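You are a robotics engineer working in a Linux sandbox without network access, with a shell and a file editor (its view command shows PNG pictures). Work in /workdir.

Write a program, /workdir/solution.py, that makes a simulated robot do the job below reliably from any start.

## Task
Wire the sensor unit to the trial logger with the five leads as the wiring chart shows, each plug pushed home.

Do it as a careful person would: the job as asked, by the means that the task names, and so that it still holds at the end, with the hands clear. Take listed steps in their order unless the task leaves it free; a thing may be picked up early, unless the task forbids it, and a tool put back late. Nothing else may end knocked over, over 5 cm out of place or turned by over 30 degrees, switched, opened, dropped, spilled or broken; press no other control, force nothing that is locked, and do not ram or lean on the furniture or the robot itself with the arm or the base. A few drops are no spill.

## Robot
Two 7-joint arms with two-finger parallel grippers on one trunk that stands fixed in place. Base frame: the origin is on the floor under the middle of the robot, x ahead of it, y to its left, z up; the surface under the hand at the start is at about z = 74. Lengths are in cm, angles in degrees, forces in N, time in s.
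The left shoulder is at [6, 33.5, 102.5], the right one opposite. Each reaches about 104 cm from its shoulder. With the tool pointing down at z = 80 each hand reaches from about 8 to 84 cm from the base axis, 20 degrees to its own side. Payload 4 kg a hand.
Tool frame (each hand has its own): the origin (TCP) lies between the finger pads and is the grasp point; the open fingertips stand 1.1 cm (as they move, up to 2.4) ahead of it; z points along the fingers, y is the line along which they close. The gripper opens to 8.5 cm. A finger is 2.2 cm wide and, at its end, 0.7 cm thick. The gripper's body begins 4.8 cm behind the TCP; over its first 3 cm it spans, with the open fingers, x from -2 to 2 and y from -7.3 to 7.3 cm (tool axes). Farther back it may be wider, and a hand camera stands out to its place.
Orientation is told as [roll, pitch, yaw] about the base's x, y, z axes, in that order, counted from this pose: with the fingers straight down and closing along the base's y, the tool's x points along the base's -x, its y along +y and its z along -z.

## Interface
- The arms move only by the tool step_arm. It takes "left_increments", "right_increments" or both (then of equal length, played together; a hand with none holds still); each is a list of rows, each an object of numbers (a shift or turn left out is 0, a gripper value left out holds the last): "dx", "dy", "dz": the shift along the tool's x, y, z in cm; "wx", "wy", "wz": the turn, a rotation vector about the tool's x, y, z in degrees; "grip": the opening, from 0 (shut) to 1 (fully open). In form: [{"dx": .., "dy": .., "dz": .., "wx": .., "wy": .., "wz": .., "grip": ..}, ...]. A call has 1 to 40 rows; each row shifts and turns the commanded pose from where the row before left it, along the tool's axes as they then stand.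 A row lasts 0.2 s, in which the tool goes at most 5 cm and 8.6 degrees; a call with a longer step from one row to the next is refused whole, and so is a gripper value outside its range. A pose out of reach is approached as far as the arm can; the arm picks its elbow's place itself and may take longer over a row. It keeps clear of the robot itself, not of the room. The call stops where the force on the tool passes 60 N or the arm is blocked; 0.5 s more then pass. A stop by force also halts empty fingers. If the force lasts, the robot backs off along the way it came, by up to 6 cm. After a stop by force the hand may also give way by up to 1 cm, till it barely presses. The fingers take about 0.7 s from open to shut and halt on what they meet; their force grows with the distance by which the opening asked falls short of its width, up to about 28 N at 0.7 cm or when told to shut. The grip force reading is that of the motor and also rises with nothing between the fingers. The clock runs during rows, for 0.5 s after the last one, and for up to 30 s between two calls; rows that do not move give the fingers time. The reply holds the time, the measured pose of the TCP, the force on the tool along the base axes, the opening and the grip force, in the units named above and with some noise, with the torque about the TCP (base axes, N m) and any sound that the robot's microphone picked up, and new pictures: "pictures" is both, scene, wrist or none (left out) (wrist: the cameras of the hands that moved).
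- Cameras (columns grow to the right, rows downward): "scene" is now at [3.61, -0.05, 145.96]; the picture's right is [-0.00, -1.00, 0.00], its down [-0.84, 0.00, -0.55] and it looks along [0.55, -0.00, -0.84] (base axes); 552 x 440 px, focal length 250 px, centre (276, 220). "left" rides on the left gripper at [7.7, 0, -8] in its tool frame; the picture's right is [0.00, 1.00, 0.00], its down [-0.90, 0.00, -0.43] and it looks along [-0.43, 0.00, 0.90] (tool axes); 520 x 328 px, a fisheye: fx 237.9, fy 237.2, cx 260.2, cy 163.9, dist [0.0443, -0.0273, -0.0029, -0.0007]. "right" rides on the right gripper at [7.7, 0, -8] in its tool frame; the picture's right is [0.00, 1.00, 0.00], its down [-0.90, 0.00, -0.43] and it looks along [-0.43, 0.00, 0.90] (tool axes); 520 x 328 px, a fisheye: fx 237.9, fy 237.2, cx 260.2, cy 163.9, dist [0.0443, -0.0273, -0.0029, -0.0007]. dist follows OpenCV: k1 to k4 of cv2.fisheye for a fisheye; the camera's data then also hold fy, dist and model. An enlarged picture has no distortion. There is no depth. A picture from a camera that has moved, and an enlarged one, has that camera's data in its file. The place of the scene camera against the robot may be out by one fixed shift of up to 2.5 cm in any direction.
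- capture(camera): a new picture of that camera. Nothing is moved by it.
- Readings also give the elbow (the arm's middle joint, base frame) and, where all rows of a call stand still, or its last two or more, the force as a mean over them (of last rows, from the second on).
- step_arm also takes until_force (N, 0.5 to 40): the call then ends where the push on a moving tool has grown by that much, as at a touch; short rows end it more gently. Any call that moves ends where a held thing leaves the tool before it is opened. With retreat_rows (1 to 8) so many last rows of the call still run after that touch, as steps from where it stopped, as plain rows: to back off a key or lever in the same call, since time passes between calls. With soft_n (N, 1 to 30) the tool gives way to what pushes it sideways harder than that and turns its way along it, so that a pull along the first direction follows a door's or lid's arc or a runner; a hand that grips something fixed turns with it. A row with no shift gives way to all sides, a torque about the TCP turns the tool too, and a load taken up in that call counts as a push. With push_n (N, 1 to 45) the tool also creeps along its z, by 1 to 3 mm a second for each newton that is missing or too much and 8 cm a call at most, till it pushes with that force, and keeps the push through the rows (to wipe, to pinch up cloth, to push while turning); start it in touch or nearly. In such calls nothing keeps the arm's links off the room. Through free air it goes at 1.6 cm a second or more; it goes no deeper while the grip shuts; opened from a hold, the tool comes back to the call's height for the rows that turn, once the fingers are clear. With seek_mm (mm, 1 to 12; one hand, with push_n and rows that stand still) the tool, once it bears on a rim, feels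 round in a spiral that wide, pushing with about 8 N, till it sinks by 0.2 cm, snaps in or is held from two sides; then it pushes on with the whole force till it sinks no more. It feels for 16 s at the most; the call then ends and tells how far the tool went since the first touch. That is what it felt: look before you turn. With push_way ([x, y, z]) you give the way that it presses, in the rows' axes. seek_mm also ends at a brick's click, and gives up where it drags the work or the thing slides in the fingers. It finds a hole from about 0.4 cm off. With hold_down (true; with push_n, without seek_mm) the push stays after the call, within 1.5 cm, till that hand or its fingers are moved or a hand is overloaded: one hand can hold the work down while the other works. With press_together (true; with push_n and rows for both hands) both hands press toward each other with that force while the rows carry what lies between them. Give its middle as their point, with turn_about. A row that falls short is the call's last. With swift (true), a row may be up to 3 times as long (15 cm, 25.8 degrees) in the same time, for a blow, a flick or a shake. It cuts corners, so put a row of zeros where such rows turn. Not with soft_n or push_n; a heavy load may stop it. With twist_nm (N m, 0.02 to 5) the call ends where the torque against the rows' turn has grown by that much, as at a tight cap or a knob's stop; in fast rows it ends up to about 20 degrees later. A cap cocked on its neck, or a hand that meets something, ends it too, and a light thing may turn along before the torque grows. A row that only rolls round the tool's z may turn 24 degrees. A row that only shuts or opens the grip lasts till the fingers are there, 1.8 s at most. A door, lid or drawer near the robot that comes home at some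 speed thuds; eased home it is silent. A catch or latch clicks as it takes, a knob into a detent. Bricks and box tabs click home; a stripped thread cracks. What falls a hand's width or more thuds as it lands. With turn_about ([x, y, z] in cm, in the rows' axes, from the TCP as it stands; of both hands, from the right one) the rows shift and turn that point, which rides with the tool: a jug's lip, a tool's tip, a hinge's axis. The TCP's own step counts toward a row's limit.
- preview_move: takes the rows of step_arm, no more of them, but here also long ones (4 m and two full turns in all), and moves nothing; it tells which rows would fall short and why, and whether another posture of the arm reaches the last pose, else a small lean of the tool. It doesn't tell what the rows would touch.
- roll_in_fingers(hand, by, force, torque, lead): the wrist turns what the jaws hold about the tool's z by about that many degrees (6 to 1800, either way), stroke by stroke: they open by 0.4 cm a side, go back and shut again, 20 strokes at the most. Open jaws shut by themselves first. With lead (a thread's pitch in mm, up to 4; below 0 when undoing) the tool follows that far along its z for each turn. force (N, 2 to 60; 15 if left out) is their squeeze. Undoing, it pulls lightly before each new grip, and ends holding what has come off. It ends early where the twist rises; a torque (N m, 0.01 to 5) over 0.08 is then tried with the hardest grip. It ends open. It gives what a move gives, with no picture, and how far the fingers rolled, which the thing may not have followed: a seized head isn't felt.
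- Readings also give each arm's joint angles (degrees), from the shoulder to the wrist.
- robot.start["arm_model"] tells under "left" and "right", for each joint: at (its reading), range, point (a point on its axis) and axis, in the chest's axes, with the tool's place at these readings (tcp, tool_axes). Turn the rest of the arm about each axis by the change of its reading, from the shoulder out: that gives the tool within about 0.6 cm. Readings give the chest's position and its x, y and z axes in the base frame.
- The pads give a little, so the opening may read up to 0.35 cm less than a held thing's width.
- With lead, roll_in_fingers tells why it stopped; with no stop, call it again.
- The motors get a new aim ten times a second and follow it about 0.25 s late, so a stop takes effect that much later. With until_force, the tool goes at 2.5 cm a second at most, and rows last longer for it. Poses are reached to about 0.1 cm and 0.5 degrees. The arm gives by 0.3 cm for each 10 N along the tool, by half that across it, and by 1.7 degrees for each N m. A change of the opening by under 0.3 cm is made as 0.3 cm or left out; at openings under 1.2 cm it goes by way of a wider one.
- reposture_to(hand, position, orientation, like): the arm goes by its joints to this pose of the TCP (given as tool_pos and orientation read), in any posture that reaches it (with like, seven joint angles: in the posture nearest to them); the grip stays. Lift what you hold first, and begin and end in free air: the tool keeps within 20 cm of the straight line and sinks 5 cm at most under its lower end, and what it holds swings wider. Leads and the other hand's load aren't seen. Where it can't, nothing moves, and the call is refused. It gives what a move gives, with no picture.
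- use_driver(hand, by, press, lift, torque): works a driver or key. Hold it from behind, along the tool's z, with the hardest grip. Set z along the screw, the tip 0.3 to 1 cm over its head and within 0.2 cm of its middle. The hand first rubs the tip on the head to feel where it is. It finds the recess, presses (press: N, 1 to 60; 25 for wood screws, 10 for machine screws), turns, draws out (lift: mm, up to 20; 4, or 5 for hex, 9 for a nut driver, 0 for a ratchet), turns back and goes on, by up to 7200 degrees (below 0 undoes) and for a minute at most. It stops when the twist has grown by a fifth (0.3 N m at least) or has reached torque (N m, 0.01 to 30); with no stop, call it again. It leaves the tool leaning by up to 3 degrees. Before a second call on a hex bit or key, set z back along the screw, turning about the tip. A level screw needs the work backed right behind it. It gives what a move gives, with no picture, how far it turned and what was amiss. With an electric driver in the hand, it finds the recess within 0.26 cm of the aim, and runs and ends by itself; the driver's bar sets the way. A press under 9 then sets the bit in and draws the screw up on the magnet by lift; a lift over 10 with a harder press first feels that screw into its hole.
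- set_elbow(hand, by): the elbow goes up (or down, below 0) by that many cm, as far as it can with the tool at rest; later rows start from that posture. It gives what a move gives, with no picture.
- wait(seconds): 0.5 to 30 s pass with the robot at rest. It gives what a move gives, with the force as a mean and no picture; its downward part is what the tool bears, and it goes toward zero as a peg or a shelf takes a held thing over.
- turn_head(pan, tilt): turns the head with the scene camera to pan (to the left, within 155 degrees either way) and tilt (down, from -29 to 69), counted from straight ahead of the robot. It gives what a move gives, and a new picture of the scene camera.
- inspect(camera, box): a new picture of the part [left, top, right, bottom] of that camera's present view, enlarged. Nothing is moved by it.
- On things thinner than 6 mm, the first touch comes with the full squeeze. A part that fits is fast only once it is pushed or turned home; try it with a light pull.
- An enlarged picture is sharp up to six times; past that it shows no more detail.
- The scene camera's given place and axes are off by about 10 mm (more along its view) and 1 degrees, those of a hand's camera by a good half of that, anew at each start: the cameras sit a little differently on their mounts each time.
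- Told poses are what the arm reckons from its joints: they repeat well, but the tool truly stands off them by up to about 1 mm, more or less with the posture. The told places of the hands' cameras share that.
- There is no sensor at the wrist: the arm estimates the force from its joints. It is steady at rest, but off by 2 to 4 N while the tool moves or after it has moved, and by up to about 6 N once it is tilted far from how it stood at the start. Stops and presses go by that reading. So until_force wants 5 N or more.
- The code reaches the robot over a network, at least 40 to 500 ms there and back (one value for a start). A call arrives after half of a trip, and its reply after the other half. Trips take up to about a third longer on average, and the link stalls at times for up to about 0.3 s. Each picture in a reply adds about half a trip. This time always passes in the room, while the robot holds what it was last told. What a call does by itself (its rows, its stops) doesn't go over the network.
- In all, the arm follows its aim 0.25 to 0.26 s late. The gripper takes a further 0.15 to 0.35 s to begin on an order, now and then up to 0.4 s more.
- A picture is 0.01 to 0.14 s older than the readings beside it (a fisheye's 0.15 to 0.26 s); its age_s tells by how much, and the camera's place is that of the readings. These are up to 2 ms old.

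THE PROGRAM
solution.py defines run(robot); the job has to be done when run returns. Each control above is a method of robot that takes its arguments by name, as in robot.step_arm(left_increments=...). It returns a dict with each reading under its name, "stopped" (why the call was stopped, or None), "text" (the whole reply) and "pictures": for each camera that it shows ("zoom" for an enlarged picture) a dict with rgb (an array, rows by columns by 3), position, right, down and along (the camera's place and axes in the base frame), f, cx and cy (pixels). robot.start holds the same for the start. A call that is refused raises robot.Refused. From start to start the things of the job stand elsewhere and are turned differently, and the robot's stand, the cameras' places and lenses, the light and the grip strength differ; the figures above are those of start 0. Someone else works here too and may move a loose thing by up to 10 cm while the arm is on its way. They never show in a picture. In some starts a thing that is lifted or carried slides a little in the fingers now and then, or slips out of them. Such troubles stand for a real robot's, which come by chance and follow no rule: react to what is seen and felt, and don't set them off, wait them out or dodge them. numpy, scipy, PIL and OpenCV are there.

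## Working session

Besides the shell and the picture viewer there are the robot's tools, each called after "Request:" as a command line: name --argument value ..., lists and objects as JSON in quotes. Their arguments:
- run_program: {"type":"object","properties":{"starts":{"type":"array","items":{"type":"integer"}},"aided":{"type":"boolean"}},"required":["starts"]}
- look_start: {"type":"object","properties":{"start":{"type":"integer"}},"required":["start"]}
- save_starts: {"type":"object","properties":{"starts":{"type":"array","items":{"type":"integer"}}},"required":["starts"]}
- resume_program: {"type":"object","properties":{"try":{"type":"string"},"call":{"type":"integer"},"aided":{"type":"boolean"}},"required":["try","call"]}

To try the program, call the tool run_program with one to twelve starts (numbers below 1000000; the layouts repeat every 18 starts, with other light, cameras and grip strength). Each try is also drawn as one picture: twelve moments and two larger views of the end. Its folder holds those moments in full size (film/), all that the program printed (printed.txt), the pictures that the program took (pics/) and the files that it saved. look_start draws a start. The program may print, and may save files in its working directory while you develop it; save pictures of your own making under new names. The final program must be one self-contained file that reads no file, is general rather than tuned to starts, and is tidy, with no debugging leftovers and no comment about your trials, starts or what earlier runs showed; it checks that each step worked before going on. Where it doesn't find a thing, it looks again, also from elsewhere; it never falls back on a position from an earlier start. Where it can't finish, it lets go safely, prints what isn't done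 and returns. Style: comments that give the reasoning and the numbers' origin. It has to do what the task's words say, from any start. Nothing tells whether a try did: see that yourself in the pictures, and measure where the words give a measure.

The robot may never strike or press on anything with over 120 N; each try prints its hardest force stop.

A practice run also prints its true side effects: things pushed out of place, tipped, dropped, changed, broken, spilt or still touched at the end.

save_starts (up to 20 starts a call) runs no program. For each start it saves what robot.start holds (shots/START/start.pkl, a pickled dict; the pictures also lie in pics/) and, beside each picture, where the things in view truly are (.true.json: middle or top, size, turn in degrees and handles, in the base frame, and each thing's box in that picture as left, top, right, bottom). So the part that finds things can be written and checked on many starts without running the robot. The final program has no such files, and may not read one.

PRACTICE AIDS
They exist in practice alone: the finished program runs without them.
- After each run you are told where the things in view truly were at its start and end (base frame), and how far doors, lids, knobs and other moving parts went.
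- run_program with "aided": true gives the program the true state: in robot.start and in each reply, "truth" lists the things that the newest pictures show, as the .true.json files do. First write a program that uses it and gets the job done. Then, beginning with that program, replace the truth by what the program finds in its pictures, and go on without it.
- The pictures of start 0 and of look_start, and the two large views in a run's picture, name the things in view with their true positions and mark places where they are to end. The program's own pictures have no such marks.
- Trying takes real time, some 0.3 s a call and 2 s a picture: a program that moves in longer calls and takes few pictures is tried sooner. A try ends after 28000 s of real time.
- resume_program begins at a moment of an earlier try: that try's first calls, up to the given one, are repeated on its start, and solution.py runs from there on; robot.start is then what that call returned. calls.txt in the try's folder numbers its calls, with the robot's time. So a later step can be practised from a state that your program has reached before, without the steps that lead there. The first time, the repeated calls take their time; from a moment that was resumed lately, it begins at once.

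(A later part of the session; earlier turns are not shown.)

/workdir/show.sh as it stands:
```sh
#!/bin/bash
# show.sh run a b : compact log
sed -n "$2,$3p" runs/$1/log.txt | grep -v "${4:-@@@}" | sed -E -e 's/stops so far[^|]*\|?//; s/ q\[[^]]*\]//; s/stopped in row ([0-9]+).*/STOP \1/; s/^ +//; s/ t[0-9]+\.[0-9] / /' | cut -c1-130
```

```bash
cd /workdir; ls; wc -l src/*.py; ./show.sh 030_start12600 470 600
```

```text
after.py
build.sh
dev.py
e1.py
e2.py
e3.py
e4.py
e5.py
e_steps.py
ed.py
exp_base.py
feas.py
holdstat.py
hooks.py
iktest.py
keep
kin.py
last.py
lib0.py
log.txt
mkhold.py
mkres.py
mont.py
pic.py
pics
probes.py
replay.py
res_.py
runs
s.sh
seq.py
shots
show.sh
slides.py
solution.py
src
src_old1
src_old2
st1.py
st2.py
start0
summ.py
t_b.py
t_c2.py
t_c3.py
t_cal.py
t_chart.py
t_col.py
t_free.py
t_hold.py
t_plan.py
t_plan2.py
t_plan3.py
t_plug.py
t_post.py
t_post2.py
t_r.py
t_ring.py
t_tab.py
t_track.py
v
x_drop.py
   236 src/p1_base.py
   146 src/p2_box.py
   126 src/p3_plug.py
    84 src/p4_chart.py
   252 src/p5_arm.py
   118 src/p6_table.py
   340 src/p7_bench.py
   327 src/p8_hands.py
   280 src/p9_job.py
  1909 total
#260 capture right pic67
= fit_plug [<red [51.96, 21.08, 74.72] az123.5 el-0.3> 0.88]
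= sight_plug <red [51.96, 21.08, 74.72] az123.5 el-0.0>
#261 step r [54.42,17.83,83.77] o40.0,-54.8 F[-0.3,-0.5,0.0] w2.83/0.2 
#262 step r [52.94,19.67,81.65] o40.0,-56.3 F[-0.9,-0.6,-0.5] w2.83/0.0 
#263 step r [52.85,19.61,76.61] o40.0,-56.8 F[-0.5,-0.1,-0.7] w2.83/0.0 
#264 step r [52.86,19.59,76.73] o40.0,-56.8 F[-1.1,-0.6,0.2] w1.41/36.7 
= take [52.93,19.61,76.68,123.52,40.0]
#265 step r [52.91,19.57,80.63] o40.0,-56.3 F[-0.4,-1.0,-0.6] w1.41/36.8 
#267 inspect right pic68
= fit_plug [<red [51.83, 21.0, 78.61] az125.7 el-2.3> 0.91]
= fit_plug [<red [51.82, 21.0, 78.56] az125.7 el-1.9> 0.92]
= measure_hold <red [0.08, -0.13, 2.68] az-2.9 el42.4>
#268 step r [52.93,19.69,89.68] o40.0,-56.5 F[0.1,0.1,-1.2] w1.41/37.3 
#269 repo r [49.92,25.46,89.39] o2.4,-12.0 F[0.3,-1.4,-0.5] w1.41/36.6 
#270 repo r [63.36,22.73,93.32] o-27.8,17.7 F[-1.4,0.3,-0.4] w1.41/37.0 
>> enter_socket [right <red [0.08, -0.13, 2.68] az-2.9 el42.4> 0 -162.43]
>> sight_box [right 0]
#272 capture right pic69
= follow_box [<box [71.56, 17.1, 78.85] -92.1> 0.74]
= solve_sightings [[-0.16,0.0,0.74,0.8,-0.07,0.09] [<box [71.59, 17.08, 78.85] -92.0>] 0.07]
= refine_box None
= sight_box .
#273 step r [69.9,24.71,86.76] o-47.6,17.6 F[-0.4,-0.3,0.4] w1.41/37.2 
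#275 inspect right pic70
= fit_plug [<red [71.82, 25.23, 84.82] az-121.7 el-87.6> 0.92]
= fit_plug [<red [71.85, 25.24, 84.82] az-128.8 el-87.1> 0.93]
= measure_hold <red [0.1, -0.09, 2.66] az-1.9 el40.8>
= solve_sightings [[-0.16,0.0,0.74,0.8,-0.07,0.09] [<box [71.6, 17.08, 78.84] -91.9>] 0.06]
= refine_box None
#276 step r [69.86,24.73,85.85] o-49.1,17.5 F[-0.3,0.3,0.8] w1.41/36.9 
#277 step r [70.04,24.61,84.16] o-49.4,17.3 F[-1.5,-2.8,5.5] w1.41/36.5 
= enter_socket 1.08
>> push [right 1.92 -162.43]
#278 step r [70.01,24.59,83.28] o-52.5,17.0 F[-3.7,-2.6,2.7] w1.41/37.1 [S: arm was blocked; the commanded pose is now the measure
#279 step r [70.0,24.58,83.27] o-52.5,16.9 F[-0.4,-1.1,0.7] w2.24/0.0 
#280 step r [66.37,23.43,86.3] o-52.4,17.5 F[0.5,0.3,1.8] w2.24/0.1 
= push False
>> see_home [right red 0 -162.43 False]
#282 inspect right pic71
= fit_plug [<red [71.91, 25.15, 81.61] az-161.3 el-88.1> 1.00]
= measure_rise 1.17
#283 step r [70.73,24.71,85.86] o-52.3,17.2 F[-0.6,-0.2,1.0] w2.24/0.0 
#284 step r [70.72,24.71,85.84] o-52.4,17.2 F[-0.7,-0.4,0.9] w0.61/2.9 
>> push [right 2.47 -162.43]
#285 step r [70.72,24.78,85.27] o-55.1,17.2 F[-3.5,-3.4,2.7] w0.72/6.9 [S: arm was blocked; the commanded pose is now the measured
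#286 step r [70.71,24.76,85.26] o-54.9,17.0 F[-0.3,-0.5,1.2] w2.2/0.0 
#287 step r [66.95,23.61,87.94] o-54.9,17.1 F[0.4,-0.2,0.2] w2.2/0.0 
= push False
#289 inspect right pic72
= fit_plug [<red [71.92, 25.14, 81.46] az-163.5 el-88.1> 1.00]
= measure_rise 1.02
#290 step r [70.62,24.66,85.6] o-54.8,17.6 F[-0.5,0.9,0.5] w2.2/0.0 
#291 step r [70.63,24.66,85.6] o-54.8,17.6 F[-0.2,0.9,0.3] w0.61/34.7 
>> push [right 2.32 -162.43]
#292 step r [70.55,24.75,85.5] o-57.8,16.5 F[-4.4,-2.8,2.7] w0.61/35.0 [S: arm was blocked; the commanded pose is now the measured
#293 step r [70.55,24.73,85.5] o-57.8,16.4 F[-1.2,-0.6,0.8] w2.2/0.2 
#294 step r [66.61,23.57,88.11] o-57.7,17.2 F[-0.5,-0.2,0.9] w2.2/0.0 
= push False
#296 inspect right pic73
= fit_plug [<red [71.91, 25.15, 81.45] az-157.2 el-88.2> 1.00]
= measure_rise 1.01
#297 step r [70.55,24.6,85.6] o-57.6,17.1 F[-0.1,-0.7,0.7] w2.2/0.0 
#298 step r [70.53,24.62,85.6] o-57.6,17.1 F[-0.7,0.2,0.3] w0.61/34.0 
>> push [right 2.31 -162.43]
#299 step r [70.49,24.73,85.49] o-60.8,16.9 F[-2.9,-3.2,2.2] w0.61/34.2 [S: arm was blocked; the commanded pose is now the measure
#300 step r [70.49,24.7,85.49] o-60.7,16.7 F[0.4,-0.5,0.7] w2.2/0.0 
#301 step r [66.52,23.48,87.91] o-60.5,17.5 F[-0.5,0.1,1.0] w2.2/0.0 
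= push False
#303 inspect right pic74
= fit_plug [<red [71.93, 25.12, 81.47] az-163.3 el-87.9> 0.93]
= measure_rise 1.03
#304 step r [70.42,24.67,85.51] o-60.6,17.2 F[-0.2,-0.3,0.8] w2.2/0.0 
#305 step r [70.4,24.67,85.48] o-60.6,17.2 F[-0.2,0.0,0.2] w0.61/34.9 
>> push [right 2.33 -162.43]
#306 step r [70.36,24.69,85.35] o-63.8,16.7 F[-3.3,-2.3,3.2] w0.61/35.0 [S: arm was blocked; the commanded pose is now the measure
#307 step r [70.34,24.67,85.36] o-63.8,16.9 F[0.2,0.5,1.1] w2.2/0.1 
#308 step r [66.15,23.38,87.54] o-63.8,16.9 F[-0.1,-0.4,0.7] w2.2/0.1 
= push False
#310 inspect right pic75
= fit_plug [<red [71.91, 25.14, 81.47] az-163.7 el-88.2> 1.00]
= measure_rise 1.03
#311 step r [70.35,24.57,85.45] o-63.8,17.3 F[0.3,-0.6,1.4] w2.2/0.0 
#312 step r [70.34,24.58,85.37] o-63.8,17.5 F[0.7,-0.7,1.7] w0.61/34.9 
>> push [right 2.33 -162.43]
#313 step r [70.02,24.61,85.13] o-67.2,15.7 F[-5.1,-5.1,4.2] w0.44/32.7 [S: arm was blocked; the commanded pose is now the measure
#314 step r [69.91,24.58,85.13] o-67.0,15.5 F[0.3,0.2,1.4] w2.2/0.0 
#315 step r [65.84,23.34,87.0] o-66.8,16.6 F[0.5,-0.7,0.5] w2.2/0.1 
= push False
#317 inspect right pic76
= fit_plug [<red [71.87, 25.15, 81.48] az-140.2 el-89.2> 1.00]
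= measure_rise 1.04
>> leave_socket [right <red [0.08, -0.13, 2.68] az-2.9 el42.4> 0 [-162.43 7 20]]
#318 step r [63.17,22.73,93.31] o-27.5,17.6 F[0.0,-0.5,0.9] w2.2/0.1 
>> rest [right]
#319 repo r [78.61,-2.32,115.19] o45.1,-75.9 F[1.4,0.2,0.4] w2.2/0.0 
#320 repo r [77.82,-18.98,110.85] o52.0,-116.6 F[0.6,-0.7,0.0] w2.2/0.1 
#321 repo r [46.27,-55.98,101.76] o28.8,70.3 F[-0.1,0.5,0.8] w2.2/0.0 
#322 repo r [42.03,-54.02,102.04] o28.0,64.9 F[-0.7,-0.5,-0.1] w2.2/0.1 
>> look []
#323 inspect scene pic77
#324 inspect scene pic78
#325 inspect scene pic79
= follow_box [<box [71.63, 17.08, 78.84] -92.2> 0.79]
= follow_box [<box [70.72, -7.87, 78.9] -103.9> 0.72]
= sight_lead L(290 blue {0:<blue [60.49, 19.09, 74.75] az80.0 el0.0> 1:<blue [50.94, -27.86, 74.75] az-100.0 el0.0>} None)
= sight_lead L(90 green {0:<green [55.56, 31.96, 74.75] az90.0 el0.0> 1:<green [59.06, -15.54, 74.75] az-80.0 el0.0>} None)
= options green laying_anew0:36 plugging0:43 laying_anew1:36 plugging1:53 crowd [0.00 0.00]
>> try_laying_anew [L(90 green {0:<green [55.56, 31.96, 74.75] az90.0 el0.0> 1:<green [59.06, -15.54, 74.75] az-80.0 el0.0>} None)
= clear_places [<green [51.94, 31.3, 74.75] az98.6 el0.0> <green [50.44, 34.3, 74.75] az99.8 el0.0> <green [48.94, 31.3, 74.75] az
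>> shift [<green [55.56, 31.96, 74.75] az90.0 el0.0> <green [51.94, 31.3, 74.75] az98.6 el0.0> [8.53 left <green [0.0, 0.0, 2.05] 
>> take [left [-31,47,-60,88,-137,-70,54] <green [0.0, 0.0, 2.05] az0.0 el0.0> <green [55.56, 31.96, 74.75] az90.0 el0.0>]
#326 repo l [55.58,31.93,89.83] o0.2,-90.1 F[-0.6,-0.2,0.5] w2.24/0.1 
#327 step l [55.59,31.98,83.79] o-0.3,-90.0 F[0.7,1.2,-0.4] w5.57/0.1 
#329 capture left pic80
= fit_plug [<green [55.59, 31.86, 74.72] az92.5 el0.7> 0.91]
= sight_plug <green [55.59, 31.86, 74.72] az92.5 el0.0>
#330 step l [55.59,31.98,83.8] o-0.3,-90.0 F[0.7,1.1,-0.4] w2.24/0.2 
#331 step l [55.52,31.87,81.72] o0.3,-87.3 F[-0.3,0.5,0.3] w2.24/0.0 
#332 step l [55.57,31.77,76.77] o-0.2,-87.8 F[-1.0,0.6,1.2] w2.24/0.1 
#333 step l [55.59,31.78,76.79] o-0.3,-87.8 F[-1.0,0.6,1.2] w1.41/36.3 
= take [55.59,31.86,76.77,92.48,0.0]
#334 step l [51.96,31.37,78.83] o0.0,-81.4 F[0.6,1.1,1.3] w1.41/36.7 
#335 step l [51.98,31.36,76.86] o0.0,-81.4 F[0.2,0.1,0.9] w1.41/36.7 
= try_laying_anew True
#336 step l [51.97,31.35,76.85] o0.0,-81.4 F[0.2,0.1,1.0] w2.64/0.0 
>> rest [left]
#337 step l [51.94,31.36,88.08] o0.0,-81.4 F[0.3,2.1,-0.8] w2.64/0.1 
#338 repo l [42.02,54.06,102.05] o28.0,-65.0 F[-1.3,0.4,0.2] w2.64/0.1 
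>> look []
#339 inspect scene pic81
```

```bash
cd /workdir; cat src/p8_hands.py
```

```text
# ---------------------------------------------------------------------------
# What the hands do
# ---------------------------------------------------------------------------
class Hands(Bench):
    # --- Taking a plug -------------------------------------------------------------------------
    def sight_plug(self, arm, plug):
        """The plug's exact pose, from the hand over it."""
        picture = arm.picture()
        table = self.table_from([picture], Plan(plug.middle, 0, (9, 9), 0.08))
        near = [found for found in table.plugs(plug.colour, 0.6)
                if level_distance(found.middle, plug.middle) < 2.5 and found.axis @ plug.axis > 0.9]
        if not near:
            raise Trouble(f"the {plug.colour} plug is no longer there")
        across = np.cross(UP, near[0].axis)
        plug, seen = fit_plug([picture], near[0], [0.25 * near[0].axis, 0.2 * across, 0.04 * UP], [4 * UP, across])
        if seen < 0.5:
            raise Trouble(f"the {plug.colour} plug does not lie flat")
        return Plug(plug.colour, plug.middle, plug.axis * [1, 1, 0])

    def take(self, arm, route, held, plug):
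        """Closes the fingers on a plug, and returns the pose in which they did."""
        high, over, _ = way_down(pose_holding(held, plug))
        arm.swing(route, high)
        arm.go(over, opening=5.5)
        grasp = pose_holding(held, self.sight_plug(arm, plug))
        arm.grip(opening_for(held))
        arm.go(shifted(grasp, 5 * UP))
        arm.move(grasp, stride=1.0, until_force=12)
        if arm.pose[2] > grasp[2] + 0.45:
            raise Trouble("the fingers came down on something")
        arm.grip(0)
        self.check_grip(arm, held)
        return grasp

    @staticmethod
    def check_grip(arm, held):
        """A cord that is caught along with the barrel shows, too: it adds 0.36 cm."""
        if abs(arm.read("width") - width_of(held)) > 0.22:
            raise Trouble(f"the {held.colour} plug is not in the fingers")

    def measure_hold(self, arm, held, picture, doubt):
        """The held plug in the tool frame. The pads let it turn and slide only in their own plane.
        The camera lies in that plane, where a turn hardly shows but for the tip: so a turn counts
        only if it fits clearly better than none and is larger than `doubt` degrees. After a knock
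        a turn is to be expected; `doubt` is then None, and it counts in any case."""
        self.check_grip(arm, held)
        plug, pad = arm.in_room(held), arm.axes[:, 1]
        up = np.cross(pad, plug.axis)
        (slid, seen_slid), (turned, seen_turned) = (
            fit_plug([picture], plug, [along * plug.axis, lift * up, 0.15 * pad], [tilt * pad, 1.5 * up], PIVOT)
            for along, lift, tilt in ((0.35, 0.01, 1.0), (0.6, 0.15, 10.0)))
        if max(seen_slid, seen_turned) < 0.6:
            raise Trouble(f"the {held.colour} plug sits askew in the fingers")
        has_turned = doubt is None or (seen_turned > seen_slid + 0.06
                                       and (abs(turned.axis @ up) > np.radians(doubt) or seen_slid < 0.7))
        return arm.in_tool(turned if has_turned else slid)

    @staticmethod
    def lay_down(arm, route, grasp):
        arm.swing(route, way_down(grasp)[0])
        arm.move(shifted(grasp, 0.3 * UP), stride=1.0, until_force=12)

    # --- Plugging in ---------------------------------------------------------------------------
    def ways_in(self, arm, held, which):
        """Postures in front of the plug's socket, as (cost, posture, settings for way_in). The hand
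        comes square to the row, between its neighbours; it may turn further where none are in."""
        index = self.chart[held.colour][which]
        hemmed = any(abs(self.chart[colour][k] - index) == 1 for colour, k in self.plugged if k == which)
        found = []
        for skew, (back, lean) in itertools.product((0, -10, 10) if hemmed else (0, -20, 20), ((9, 0), (7, 20))):
            settings = self.boxes[which].yaw - 90 + skew, back, lean
            postures, cost = arm.linkage.postures(way_in(held, self.socket(held.colour, which), *settings))
            cost = cost + abs(skew) * (0.5 + hemmed) + lean / 5
            found += zip(cost, postures, itertools.repeat(settings))
        return found

    def plan_plugging(self, plug, which, tether, ways, leans=tuple(LEANS)):
        """The best way to bring a plug to its socket, or None. `ways` keeps the ways in between calls."""
        pairs = []
        for arm, lean in itertools.product(self.arms, leans):
            held = leaning_hold(plug.colour, lean)
            grasp = pose_holding(held, plug)
            if self.fits(grasp, opening_for(held)):
                for pick, pick_cost in zip(*arm.linkage.postures(way_down(grasp))):
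                    if (arm, lean) not in ways:
                        ways[arm, lean] = self.ways_in(arm, held, which)
                    for put_cost, put, settings in ways[arm, lean]:
                        strain = LEANS[lean] + pick_cost + put_cost
                        pairs.append((strain + travel_cost(arm.posture, pick) + 2 * travel_cost(pick, put),
                                      strain, arm, held, pick, put, settings))
        plans = []
        for _, strain, arm, held, pick, put, settings in sorted(pairs, key=first)[:12]:
            fetch_cost, fetch = self.route(arm, arm.posture, pick)
            carry_cost, carry = self.route(arm, pick, put, tether)
            if fetch and carry:
                plans.append(Plugging(strain + fetch_cost + 2 * carry_cost, arm, held, fetch, carry, settings))
                if len(plans) == 3:
                    break
        return min(plans, key=first, default=None)

    def enter_socket(self, arm, held, which, turn):
        """From in front of the socket until the pin stands in it. Returns its depth."""
        self.check_grip(arm, held)
        picture = self.sight_box(arm, which)
        # The hole takes the tip from 0.2 cm off. The picture is better than that except along its
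        # view, so a miss is felt out that way. Each miss may turn the plug, so it is measured anew.
        for misses, ahead in enumerate((0, 0, 0.3, -0.3, 0, 0.6, -0.6)):
            arm.go(upright_pose(held, self.socket(held.colour, which) + 1.4 * UP, turn))
            close = arm.picture(CLOSE_UP)
            held = self.measure_hold(arm, held, close, doubt=None if misses else 10)
            self.refine_box(which, [picture, close], arm.mount)
            aim = self.socket(held.colour, which) + ahead * heading(turn)
            arm.go(upright_pose(held, aim + 0.6 * UP, turn))
            # The pin goes in freely for 1 cm and then meets the socket's spring.
            arm.move(upright_pose(held, aim - 1.7 * UP, turn), stride=0.3, until_force=8)
            depth = aim[2] - arm.in_room(held).at(TIP)[2]
            if depth > 0.7:
                return depth
            arm.move(shifted(arm.pose, 1.2 * UP))
        raise Trouble(f"the {held.colour} plug did not find its socket")

    @staticmethod
    def push(arm, distance, turn):
        """Straight down past the spring, which takes about 30 N, and lets go. At that force the
        arm gives by 2 cm and the fingers would run forward by 0.5 cm. Returns whether the plug
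        was heard to snap home."""
        arm.move(shifted(arm.pose, -(distance + 2.0) * UP + 0.5 * heading(turn)), stride=1.5)
        snapped = "snap" in arm.reply["text"]
        for _ in range(3):
            force = arm.read("contact_force")[2]
            if force > 8:
                arm.move(shifted(arm.pose, (force - 4) / 13 * (UP - 0.2 * heading(turn))))
        arm.grip(RELEASE_OPENING)
        arm.move(drawn_back(arm.pose, 5), stride=1.5)
        return snapped

    @staticmethod
    def rake(arm, socket, turn, start, end):
        """Draws the fingertips over the box on both sides of a plug, from `start` to `end` cm in
        front of it. That pulls out a cord which is pinched under the barrel."""
        begin, finish = (corner_pose(socket + ahead * heading(turn), turn, arm.pose[4]) for ahead in (start, end))
        arm.go(shifted(begin, 4 * UP), stride=1.5)
        arm.move(begin, stride=0.5, until_force=8)
        arm.move(finish, stride=0.5, until_force=14)
        arm.move(shifted(arm.pose, 4 * UP), stride=1.0)

    def sight_socket(self, arm, colour, which):
        """A close picture of a plug that ought to be in its socket."""
        picture = arm.picture(CLOSE_UP)
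        if is_free(picture, self.socket(colour, which)):
            del self.plugged[colour, which]
            raise Trouble(f"the {colour} plug is not in its socket")
        return picture

    def see_home(self, arm, colour, which, turn, snapped):
        """With the hand just drawn back from a plug: measures it, and presses it again until it is
        home. For that the fingers shut round the sleeve and bear on the barrel's shoulder, where
        they cannot slip. A plug that stands proud by a cord's thickness has one under it."""
        socket, rakes = self.socket(colour, which), itertools.cycle(((1.2, -1.5), (-0.5, 2.2)))
        for presses_left in range(5, -1, -1):
            rise = measure_rise(self.sight_socket(arm, colour, which), colour, socket)     # good to 0.1 cm
            self.plugged[colour, which] = snapped if rise is None else rise < (0.25 if snapped else 0.12)
            if self.plugged[colour, which] or not presses_left:
                return
            if rise is not None and rise < 0.7:
                self.rake(arm, socket, turn, *next(rakes))
            rise = 1.0 if rise is None else rise
            arm.go(corner_pose(socket + (BARREL_LENGTH + rise + 0.3) * UP, turn, arm.pose[4]), stride=1.5)
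            arm.grip(0.5)
            snapped = self.push(arm, rise + 1.3, turn)

    def leave_socket(self, arm, held, which, settings):
        arm.move(shifted(arm.pose, 2 * UP), way_in(held, self.socket(held.colour, which), *settings)[0])

    def plug_in(self, plug, which, plan):
        _, arm, held, fetch, carry, settings = plan
        grasp = self.take(arm, fetch, held, plug)
        way_back = []
        try:
            arm.go(shifted(grasp, 4 * UP), stride=2.0)
            held = self.measure_hold(arm, held, arm.picture(CLOSE_UP), doubt=0)
            arm.go(way_down(grasp)[0])
            way_back = carry[:-1] + fetch[-1:]
            arm.swing(carry, way_in(held, self.socket(plug.colour, which), *settings)[0])
            depth = self.enter_socket(arm, held, which, settings[0])
        except Trouble:
            if way_back and self.gap(arm.pose[:3]) < 3:
                self.leave_socket(arm, held, which, settings)
            if arm.read("width") > 0.2:
                self.lay_down(arm, way_back, grasp)
            raise
        self.plugged[plug.colour, which] = False
        try:
            self.see_home(arm, plug.colour, which, settings[0], self.push(arm, PIN_LENGTH - depth, settings[0]))
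        finally:
            self.leave_socket(arm, held, which, settings)

    def reach_socket(self, colour, which):
        """Brings an empty hand before a socket; returns the arm, a hold and the settings for way_in."""
        plans = []
        for arm, lean in itertools.product(self.arms, LEANS):
            held = leaning_hold(colour, lean)
            for cost, posture, settings in sorted(self.ways_in(arm, held, which), key=first)[:3]:
                travel, route = self.route(arm, arm.posture, posture)
                plans.append((cost + LEANS[lean] + travel, arm, held, route, settings))
        _, arm, held, route, settings = min(plans, key=first, default=[None] * 5)
        if not route:
            raise Trouble(f"no arm reaches the {colour} plug's socket")
        arm.grip(RELEASE_OPENING)
        arm.swing(route, way_in(held, self.socket(colour, which), *settings)[0])
        self.sight_box(arm, which)
        return arm, held, settings

    def revisit(self, colour, which):
        arm, held, settings = self.reach_socket(colour, which)
        try:
            arm.go(drawn_back(upright_pose(held, self.socket(colour, which) - PIN_LENGTH * UP, settings[0]), 5))
            self.see_home(arm, colour, which, settings[0], False)
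        finally:
            self.leave_socket(arm, held, which, settings)

    def unplug(self, colour, which):
        """Draws a plug out again. Returns the arm, the hold and a pose that sets the plug on the table."""
        arm, held, settings = self.reach_socket(colour, which)
        socket, turn = self.socket(colour, which), settings[0]
        seated = upright_pose(held, socket - PIN_LENGTH * UP, turn)
        try:
            arm.go(drawn_back(seated, 5))
            self.sight_socket(arm, colour, which)
            arm.go(seated, stride=1.5)
            arm.grip(0)
            self.check_grip(arm, held)
            # The spring holds about as hard as the box is heavy, 13 N, so the pull has to be quick.
            # If the box comes along all the same, it is eased down; the plug may yet pop out meanwhile.
            out = shifted(seated, (PIN_LENGTH + 1.5) * UP)
            arm.move(out, stride=4.9)
            if arm.read("contact_force")[2] < -7:
                arm.move(seated, stride=0.5, until_force=20)
                if "pop" not in arm.reply["text"]:
                    raise Trouble(f"the {colour} plug does not come out")
                arm.move(out)
            del self.plugged[colour, which]
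        except Trouble:
            arm.grip(RELEASE_OPENING)
            raise
        finally:
            self.leave_socket(arm, held, which, settings)
        on_table = upright_pose(held, socket + 16 * heading(turn) - BOX_HEIGHT * UP, turn)
        return arm, held, np.r_[on_table[:3], arm.pose[3:]]

    # --- Shifting things on the table ----------------------------------------------------------
    def plan_shift(self, plug, goal):
        """The best way to move a plug to `goal` as (cost, arm, hold, route), or None. Holds that miss
        the other plugs are preferred, and after each setback the next group of them comes first."""
        def is_clear(held):
            return self.table.is_clear(hand_at(pose_holding(held, plug), opening_for(held)), plug.colour)

        groups = shifting_holds(plug.colour)
        groups = [list(filter(is_clear, holds)) for holds in groups if any(map(is_clear, holds))] or groups
        start = self.setbacks[plug.colour] % len(groups)
        for holds in groups[start:] + groups[:start]:
            plans = []
            for held in holds:
                grasp = pose_holding(held, plug)
                way = way_down(grasp) + way_across(grasp, pose_holding(held, goal))
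                if all(self.fits(pose, opening_for(held), 0.05)
                       for a, b in itertools.pairwise(way) for pose in between(a, b, 2, 15)):
                    for arm in self.arms:
                        cost, route = self.route_to(arm, way + [shifted(way[-1], 11 * UP)])
                        if route:
                            plans.append((cost, arm, held, route))
            if plans:
                return min(plans, key=first)
        return None

    def tip_box(self, arm, which):
        """The box is wider than a hand opens. A fingertip on its rear edge tips it like a book on a
        shelf: 25 N or so, down and backward, raise the front feet. Returns the shift that undoes it."""
        box = self.boxes[which]
        spot = box.point(-5 * arm.side, BOX_HALF_WIDTH - 0.9)
        touches = [corner_pose(spot, box.yaw - 90, lean) for lean in (-30, -45, -15)]
        _, route, touch = min(((*self.route_to(arm, [shifted(t, 9 * UP), t]), t) for t in touches), key=first)
        if not route:
            raise Trouble(f"the {arm.hand} hand does not reach the box")
        arm.grip(0)
        arm.swing(route, shifted(touch, 9 * UP))
        arm.go(shifted(touch, 0.5 * UP))
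        arm.move(shifted(touch, -0.4 * UP), stride=0.3)
        way = heading(box.yaw + 90, 22 - 90)       # the fingertip would slip at 30 degrees
        for pressed in np.arange(0.4, 5, 0.4):
            arm.move(shifted(arm.pose, 0.4 * way), stride=0.2)
            _, back, up = box.local(arm.pose[:3]) - box.local(touch[:3])
            if up < -0.6 or arm.read("contact_force")[2] > 45:
                break
            if back > 1.3:                         # the box then leans by about 10 degrees
                return -pressed * way
        raise Trouble("the box did not tip")

    def shift(self, plug, goal, plan, under=None):
        """Moves a plug, while the other hand tips the box `under` off its cord if need be. It stops
        at 8 N: a cord that has caught on a box would turn it at about that pull."""
        _, arm, held, route = plan
        helper = self.other(arm)
        grasp = self.take(arm, route, held, plug)
        easing = None if under is None else self.tip_box(helper, under)
        arm.move(*way_across(grasp, pose_holding(held, goal)), stride=1.5, until_force=8)
        arm.move(np.r_[arm.pose[:2], grasp[2] + 0.1, arm.pose[3:]], stride=1.0, until_force=8)
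        if easing is not None:
            helper.move(shifted(helper.pose, easing), stride=0.3)

    def lay_out(self, arm, held, places, resort):
        """Lifts a lead by the plug in the fingers till it hangs free, and lays it straight so that
        this plug comes to one of the places. If the lead is caught, the hand goes to `resort`."""
        high = self.middle[0] - 12, (arm.pose[1] + self.middle[1]) / 2, self.height + LEAD_LENGTH + 4
        arm.move(shifted(arm.pose, 10 * UP), np.r_[high, arm.pose[3:]], until_force=8)     # as far as it reaches
        caught = "force" in (arm.reply["stopped"] or "")
        ways = [way_out(held, place) for place in places]
        _, route, way = min(((*self.route_to(arm, way), way) for way in ways), key=first)
        if caught or not route:
            arm.move(shifted(resort, 10 * UP), until_force=8)
            arm.move(np.r_[arm.pose[:2], resort[2:]], until_force=8)
            raise Trouble(f"the {held.colour} lead could not be laid out anew")
        arm.swing(route, way[0])
        self.check_grip(arm, held)
        arm.move(*way[1:], until_force=8)
```

```bash
cd /workdir; grep -n "^#27[0-9] \|^#28[0-9] " runs/030_start12600/log.txt | cut -c1-700; sed -n 270,290p runs/030_start12600/calls.txt | cut -c1-400; ls runs/030_start12600/film runs/030_start12600 | head -50
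```

```text
270 534.0 s reposture_to
271 535.0 s step_arm
272 535.3 s capture
273 537.5 s step_arm
274 538.6 s step_arm
275 538.9 s inspect
276 540.4 s step_arm
277 542.8 s step_arm
278 544.8 s step_arm
279 546.6 s step_arm
280 548.3 s step_arm
281 549.3 s step_arm
282 549.6 s inspect
283 551.5 s step_arm
284 552.9 s step_arm
285 554.8 s step_arm
286 556.8 s step_arm
287 558.4 s step_arm
288 559.3 s step_arm
289 559.7 s inspect
290 561.5 s step_arm
runs/030_start12600:
calls.txt
film
film.png
log.txt
pics
printed.txt
solution.py

runs/030_start12600/film:
00_0s.png
01_31s.png
02_87s.png
03_140s.png
04_219s.png
05_363s.png
06_507s.png
07_782s.png
08_915s.png
09_1069s.png
10_1329s.png
11_1548s.png
```

```bash
cd /workdir; cat src/p5_arm.py; cat hooks.py
```

```text
# ---------------------------------------------------------------------------
# The arms. A pose is [x, y, z, turn, lean]: `turn` is the azimuth of the camera's side of the
# hand, and `lean` tilts the fingers from straight down toward that side. They always close level.
# ---------------------------------------------------------------------------
FULL_OPENING = 8.5
FINGER_END, FINGER_HALF_WIDTH = 2.35, 1.1          # tool z and x of the nearly shut fingers' corners
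CAMERA, CAMERA_AXIS = np.array([7.7, 0.0, -8.0]), np.array([-0.43, 0.0, 0.90])
# Beside the table and out of the head's view. With the elbow outward and the wrist bent this way,
# the joints are mid-range at both the table and the sockets. The two arms' angles are the same.
REST_POSE, REST_JOINTS = np.array([42.0, 54.0, 102.0, 115.0, 28.0]), np.array([-46, 28, -50, 93, -135, -86, 48])


def tool_axes(turn, lean):
    x, z = heading(turn, lean), heading(turn, lean - 90)
    return np.stack([x, np.cross(z, x), z], 1)


def pose_with(tool_point, place, turn, lean):
    """The pose that brings a point of the tool frame to a place."""
    return np.r_[place - tool_axes(turn, lean) @ tool_point, turn, lean]


def shifted(pose, shift):
    return pose + np.r_[shift, 0, 0]


def viewing_pose(place, turn, lean, distance):
    return pose_with(CAMERA + distance * CAMERA_AXIS, place, turn, lean)


def hand_shape(opening, fine=True):
    """Points on the hand in the tool frame. Pads, linkage, body, wrist and camera are taken as
    tapering blocks: middle x, half x, z and half y at one end, z and half y at the other."""
    w = opening / 2
    blocks = ((0, 1.1, FINGER_END, w + 0.7, 1.2, w + 0.7), (0, 1.1, 1.2, w + 1.8, -1.7, w + 3.0),
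              (0, 1.3, -1.7, w + 3.0, -6.4, 6.4 + w / 4), (0, 2.0, -4.8, 4.0, -8.0, 6.0),
              (0, 4.0, -8.0, 4.0, -14.0, 4.0), (8.3, 1.4, -7.8, 1.4, -10.6, 1.4),
              (4.0, 3.5, -13.0, 4.5, -18.0, 4.5), (0, 5.5, -20.0, 5.5, -36.0, 5.5))
    grid = ((-1, 0, 1), np.linspace(-1, 1, 5), np.linspace(0, 1, 4)) if fine else ((-1, 1), (-1, 1), (0, 1))
    u, v, t = np.array(list(itertools.product(*grid))).T
    return np.vstack([np.c_[x + half_x * u, v * (y0 + t * (y1 - y0)), z0 + t * (z1 - z0)]
                      for x, half_x, z0, y0, z1, y1 in blocks])


def hand_at(pose, opening):
    return pose[:3] + hand_shape(opening) @ tool_axes(*pose[3:]).T


def between(start, goal, stride, swing):
    """Poses from after `start` to `goal`, at most `stride` cm and `swing` degrees apart."""
    change = goal - start
    count = max(np.linalg.norm(change[:3]) / stride, np.linalg.norm(change[3:]) / swing, 1)
    return np.linspace(start, goal, int(np.ceil(count)) + 1)[1:]


class Linkage:
    """The arm's kinematics, for many postures (rows of seven joint angles) at once. The robot
    picks its own elbow along rows and can run into a joint's end on long ways, so postures are
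    chosen here, and long ways are gone by the joints."""

    def __init__(self, model, chest):
        self.zero, self.limits = np.array(model["at"]), np.array(model["range"])
        self.points, self.axes = np.array(model["point"]) + chest, unit(model["axis"])
        self.tcp, self.tool = np.array(model["tcp"]) + chest, np.array(model["tool_axes"]).T

    def forward(self, postures):
        """The tool's place and axes, and the joints' places and axes."""
        turn, shift = np.tile(np.eye(3), (len(postures), 1, 1)), np.zeros((len(postures), 3))
        points, axes = [], []
        for point, axis, angles in zip(self.points, self.axes, np.radians(postures - self.zero).T):
            points.append(turn @ point + shift)
            axes.append(turn @ axis)
            turn = turn @ Rotation.from_rotvec(angles[:, None] * axis).as_matrix()
            shift = points[-1] - turn @ point
        return turn @ self.tcp + shift, turn @ self.tool, np.stack(points, 1), np.stack(axes, 1)

    def solve(self, postures, pose, rounds):
        """The nearest postures with the tool at a pose, and which of them got there."""
        goal = tool_axes(*pose[3:])
        for _ in range(rounds):
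            tcp, tool, points, axes = self.forward(postures)
            # 30 cm, the hand's length, count as much as one radian.
            error = np.c_[(pose[:3] - tcp) / 30, Rotation.from_matrix(goal @ tool.transpose(0, 2, 1)).as_rotvec()]
            slopes = np.concatenate([np.cross(axes, tcp[:, None] - points) / 30, axes], 2)
            step = slopes @ np.linalg.solve(slopes.transpose(0, 2, 1) @ slopes + 1e-3 * np.eye(6), error[..., None])
            postures = postures + np.degrees(step[..., 0] / np.maximum(np.abs(step).max(1) / 0.6, 1))
        return postures, np.abs(error).max(1) < 0.01

    def strain(self, postures):
        """A cost for being near a joint's end, a stretched wrist or shoulder (where small moves
        of the tool swing the whole arm), the head, or the cords on the table."""
        room = np.minimum(postures - self.limits[:, 0], self.limits[:, 1] - postures)
        room[:, 3] = np.minimum(room[:, 3] - 8, 2.5 * (self.limits[3, 1] - postures[:, 3]))
        elbow = self.forward(postures)[2][:, 3]
        room = np.c_[room, 2 * (np.hypot(elbow[:, 0], elbow[:, 1]) - 25), elbow[:, 2] - 95].min(1)
        stretch = np.maximum(0, 25 - np.abs(postures[:, [1, 5]])).sum(1)
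        flipped = postures[:, 1] < 0
        return np.where(room < 4, np.inf, np.maximum(0, 30 - room) ** 2 / 10 + stretch + 30 * flipped)

    def postures(self, way):
        """Postures at the first pose from which rows can lead through the others, with their cost."""
        seeds = np.random.default_rng(0).uniform([-120, 5, -120, 30, -180, -110, -180],
                                                 [120, 100, 120, 140, 180, 110, 180], (160, 7))
        starts, there = self.solve(seeds, way[0], 22)
        starts = wrap(starts)[there & np.isfinite(self.strain(wrap(starts)))]
        if len(starts) == 0:
            return starts, np.zeros(0)
        postures, cost = starts, self.strain(starts)
        for pose in np.vstack([between(a, b, 5, 8) for a, b in itertools.pairwise(way)]):
            postures, there = self.solve(postures, pose, 4)
            cost = np.where(there, np.maximum(cost, self.strain(postures)), np.inf)
        kept = []
        for k in np.argsort(cost)[:np.isfinite(cost).sum()]:
            if all(np.abs(starts[k] - starts[other]).max() > 15 for other in kept):
                kept.append(k)
        return starts[kept], cost[kept]


class Arm:
    def __init__(self, robot, hand):
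        self.robot, self.hand, self.side = robot, hand, SIDE[hand]
        self.rest_pose = REST_POSE * [1, self.side, 1, self.side, 1]
        self.linkage = Linkage(robot.start["arm_model"][hand], robot.start["chest position"])
        self.mount = np.zeros(6)
        self.reply = robot.start

    def read(self, name):
        return np.array(self.reply[f"{self.hand}_{name}"])

    @property
    def posture(self):
        return self.read("joint angles")

    @property
    def axes(self):
        return Rotation.from_euler("xyz", self.read("orientation"), degrees=True).as_matrix() * [-1, 1, -1]

    @property
    def pose(self):
        axes = self.axes
        lean = np.degrees(np.arctan2(axes[2, 0], -axes[2, 2]))
        return np.r_[self.read("tool_pos"), azimuth_of(axes[:, 1]) + 90, lean]

    def in_room(self, plug):
        """A plug that is given in the tool frame, in the base frame."""
        return Plug(plug.colour, self.read("tool_pos") + self.axes @ plug.middle, self.axes @ plug.axis)

    def in_tool(self, plug):
        return Plug(plug.colour, (plug.middle - self.read("tool_pos")) @ self.axes, plug.axis @ self.axes)

    def play(self, rows, **options):
        self.reply = self.robot.step_arm(**{f"{self.hand}_increments": rows}, **options)

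    def follow(self, frames, opening=None, **options):
        """Goes by rows through (place, axes) pairs; returns whether the arm was stopped on the way."""
        rows = []
        for (place, axes), (new_place, new_axes) in itertools.pairwise([(self.read("tool_pos"), self.axes), *frames]):
            step = np.r_[(new_place - place) @ axes, Rotation.from_matrix(axes.T @ new_axes).as_rotvec(degrees=True)]
            rows.append(dict(zip(("dx", "dy", "dz", "wx", "wy", "wz"), step.tolist())))
        if opening is not None:
            rows[0]["grip"] = opening / FULL_OPENING
        for done in range(0, len(rows), 40):       # a call takes 40 rows
            self.play(rows[done:done + 40], **options)
            if self.reply["stopped"]:
                return True
        return False

    def move(self, *way, stride=4.0, **options):
        """Goes straight through the poses; returns whether the arm was stopped on the way."""
        poses = [self.pose]
        askew = Rotation.from_matrix(tool_axes(*poses[0][3:]).T @ self.axes).as_rotvec()
        for goal in way:
            turn = poses[-1][3] + wrap(goal[3] - poses[-1][3])
            poses += list(between(poses[-1], np.r_[goal[:3], turn, goal[4]], stride, 6.0))
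        # A swing that was cut short leaves the fingers out of level; that is undone by 2 degrees a row.
        count = int(np.degrees(np.linalg.norm(askew)) / 2)
        level = [(poses[0][:3], tool_axes(*poses[0][3:]) @ Rotation.from_rotvec(askew * k / (count + 1)).as_matrix())
                 for k in range(count, 0, -1)]
        return self.follow(level + [(pose[:3], tool_axes(*pose[3:])) for pose in poses[1:]], **options)

    def is_at(self, pose):
        return np.linalg.norm(self.pose[:3] - pose[:3]) < 1.2 and np.abs(wrap(self.pose - pose)[3:]).max() < 4

    def go(self, *way, **options):
        """A move through free air, which has to arrive."""
        if self.move(*way, **options) or not self.is_at(way[-1]):
            raise Trouble(f"the {self.hand} arm did not get where it was sent")

    def reposture(self, place, axes, posture):
        """Returns whether the robot found a way."""
        angles = Rotation.from_matrix(axes * [-1, 1, -1]).as_euler("xyz", degrees=True)
        with suppress(self.robot.Refused):
            self.reply = self.robot.reposture_to(hand=self.hand, position=place.tolist(),
                                                 orientation=angles.tolist(), like=posture.tolist())
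            return True
        return False

    def swing(self, postures, pose):
        """A long move by the joints, through the postures to the pose. It goes in legs on which the
        tool keeps near a straight line, as the robot would otherwise make detours of its own. A
        leg that the robot refuses is halved, or else gone by rows."""
        for posture in postures:
            path = np.linspace(self.posture, posture, 13)
            places, axes, _, _ = self.linkage.forward(path)
            if posture is postures[-1]:
                places[-1], axes[-1] = pose[:3], tool_axes(*pose[3:])
            here = 0
            while here < 12:
                far = max(k for k in range(here + 1, 13)
                          if distance_to_segment(places[here:k + 1], places[here], places[k]).max() < 12
                          and places[here:k + 1, 2].min() > places[[here, k], 2].min() - 3)
                for goal in sorted({far, (here + far + 1) // 2}, reverse=True):
                    if self.reposture(places[goal], axes[goal], path[goal]):
                        break
                else:
                    count = int(np.abs(path[goal] - self.posture).sum() / 3) + 2
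                    self.follow(zip(*self.linkage.forward(np.linspace(self.posture, path[goal], count))[:2]))
                if self.reply["stopped"]:
                    raise Trouble(f"the {self.hand} arm was stopped on its way")
                here = goal
        if not self.is_at(pose):
            self.go(pose)

    def grip(self, opening):
        self.play([{"grip": opening / FULL_OPENING}])
        return float(self.read("width"))

    def picture(self, box=None):
        """A picture from the hand's camera, or an enlarged part. Its place is that of the latest
        readings while the picture is a quarter second older, so the arm first comes to rest."""
        self.play([{}])
        if box is None:
            return Picture(self.robot.capture(camera=self.hand)["pictures"][self.hand], self.mount)
        return Picture(self.robot.inspect(camera=self.hand, box=box)["pictures"]["zoom"], self.mount)


class Head:
    def __init__(self, robot, pan, tilt):
        self.robot, self.mount = robot, np.zeros(6)
        self.whole = robot.turn_head(pan=pan, tilt=tilt)["pictures"]["scene"]

    def enlarge(self, points):
        """A new, enlarged picture that takes in all the points."""
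        whole = Picture(self.whole, self.mount)
        pixels = whole.project(np.reshape(points, (-1, 3)))
        size = np.array(whole.rgb.shape[1::-1])
        half = size / 2 * np.clip((np.ptp(pixels, axis=0) / size).max(), 1 / 6, 1)
        middle = np.clip((pixels.min(0) + pixels.max(0)) / 2, half, size - half)
        box = [int(v) for v in np.r_[middle - half, middle + half]]
        return Picture(self.robot.inspect(camera="scene", box=box)["pictures"]["zoom"], self.mount)


# ======================= development hooks =======================
import time as _time, traceback as _tb, json as _json
_LOG = open("log.txt", "w")
def log(*a):
    print(*a, file=_LOG, flush=True)
def _f(v):
    if isinstance(v, Plug): return f"<{v.colour} {np.round(v.middle,2).tolist()} az{azimuth_of(v.axis):.1f} el{elevation_of(v.axis):.1f}>"
    if isinstance(v, Box): return f"<box {np.round(v.middle,2).tolist()} {v.yaw:.1f}>"
    if isinstance(v, Lead): return f"L({v.lateness:.0f} {v.colour} {_f(v.plugs)} {v.under})"
    if callable(v) and hasattr(v, "__name__"): return v.__name__
    if isinstance(v, list) and v and all(isinstance(x, np.ndarray) and x.size == 7 for x in v): return _f(v[-1]) + "v" * (len(v) - 1)
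    if isinstance(v, Arm): return v.hand
    if isinstance(v, (Picture, Plan)): return "."
    if isinstance(v, np.ndarray): return str(np.round(v, 2).tolist() if v.size != 7 else np.round(v).astype(int).tolist()).replace(' ', '') if v.size < 8 else "arr"
    if isinstance(v, (list, tuple)): return "[" + " ".join(_f(x) for x in v[:12]) + "]"
    if isinstance(v, dict) and any(isinstance(k, tuple) for k in v): return "{}"
    if isinstance(v, dict): return "{" + " ".join(f"{k}:{_f(x)}" for k, x in v.items()) + "}"
    if isinstance(v, (float, np.floating)): return f"{v:.2f}"
    return str(v)
_LIMIT = 720
class _Spy:
    def __init__(s, robot):
        s._r = robot; s.start = robot.start; s.Refused = robot.Refused; s.n = 0; s.p = 0; s.colour = "?"
    def __getattr__(s, name):
        def call(**k):
            try: r = getattr(s._r, name)(**k)
            except s.Refused as e:
                log("   REFUSED", name, e); raise
            s.n += 1
            if s.n > _LIMIT: raise RuntimeError('call limit')
            s.p = s.p + len(r.get("pictures") or {})
            hand = k.get("hand") or next((h for h in SIDE if h + "_increments" in k), None)
            extra = [l for l in r["text"].split("\n") if l and not l.startswith(("left_", "right_", "chest", "head", "clock", "left j", "right j"))]
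            if r.get("stopped"): extra.insert(0, "[S:" + str(r["stopped"])[-60:] + "]")
            if name == "preview_move": log(f"   #{s.n} preview {hand}", r["text"][:130].replace("\n", " "))
            elif hand:
                if k.get(hand + "_increments") != [{}] or len(k) > 1:
                    o = r[hand + "_orientation"]
                    log(f"   #{s.n} {name[:4]} t{r['clock']} {hand[0]} {r[hand+'_tool_pos']} o{o[1]},{o[2]} F{r[hand+'_contact_force']} w{r[hand+'_width']}/{r[hand+'_finger_force']} q{np.round(r[hand+'_joint angles']).astype(int).tolist()}".replace(", ", ","), " | ".join(extra)[:260])
            else: log(f"   #{s.n} {name} {k.get('camera','')} pic{s.p}")
            for t in r.get("truth") or []:
                if "plug" in t["name"] and t["name"].startswith(getattr(s, "colour", "?")) and t["foot_top_z"][1] > 76 and hand and name != "preview_move" and k.get(hand + "_increments") != [{}]:
                    log("        true", t["centre"], "tilt", t.get("tilt"))
            return r
        return call
def _wrap(owner, name, before=False):
    f = owner[name] if isinstance(owner, dict) else getattr(owner, name)
    static = not isinstance(owner, dict) and any(isinstance(vars(c).get(name), staticmethod) for c in owner.__mro__)
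    def g(*a, **k):
        if before: log(">>", name, _f([x for x in a if not isinstance(x, (Job, Table)) and not hasattr(x, "__next__")]))
        try: r = f(*a, **k)
        except Trouble as e:
            log("!!", name, e); raise
        if r is not None or not before: log("  =", name, _f(r))
        return r
    g.__name__ = name
    if isinstance(owner, dict): owner[name] = g
    else: setattr(owner, name, staticmethod(g) if static else g)
for _n in ("solve_sightings", "fit_plug", "read_chart", "measure_rise", "follow_box"): _wrap(globals(), _n)
for _n in """rest find_boxes calibrate_hand calibrate_head study_chart survey look look_closer sight_box take lay_down enter_socket push rake
 see_home leave_socket plug_in reach_socket revisit unplug shift tip_box try_laying_anew try_freeing try_searching try_laying_out
 lay_out recheck""".split(): _wrap(Job, _n, True)
for _n in "measure_hold refine_box sight_lead sight_plug clear_places".split(): _wrap(Job, _n)
_opt = Job.options
def _opt2(self, lead):
    r = _opt(self, lead)
    log("  = options", lead.colour, " ".join(f"{a.__name__[4:]}{x[0] if x else ''}:{c:.0f}" for c, a, x in r),
        "crowd", _f([self.table.crowding(p) for p in lead.plugs.values()]))
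    return r
Job.options = _opt2
_take = Job.take
def _take2(self, arm, p, plug, *a):
    self.robot.colour = plug.colour
    return _take(self, arm, p, plug, *a)
Job.take = _take2
_run = run
def run(robot):
    t = _time.time()
    try: _run(_Spy(robot))
    except Exception:
        log(_tb.format_exc()); print(_tb.format_exc()[-200:])
    log("real", _time.time() - t, "cpu", _time.process_time())
```

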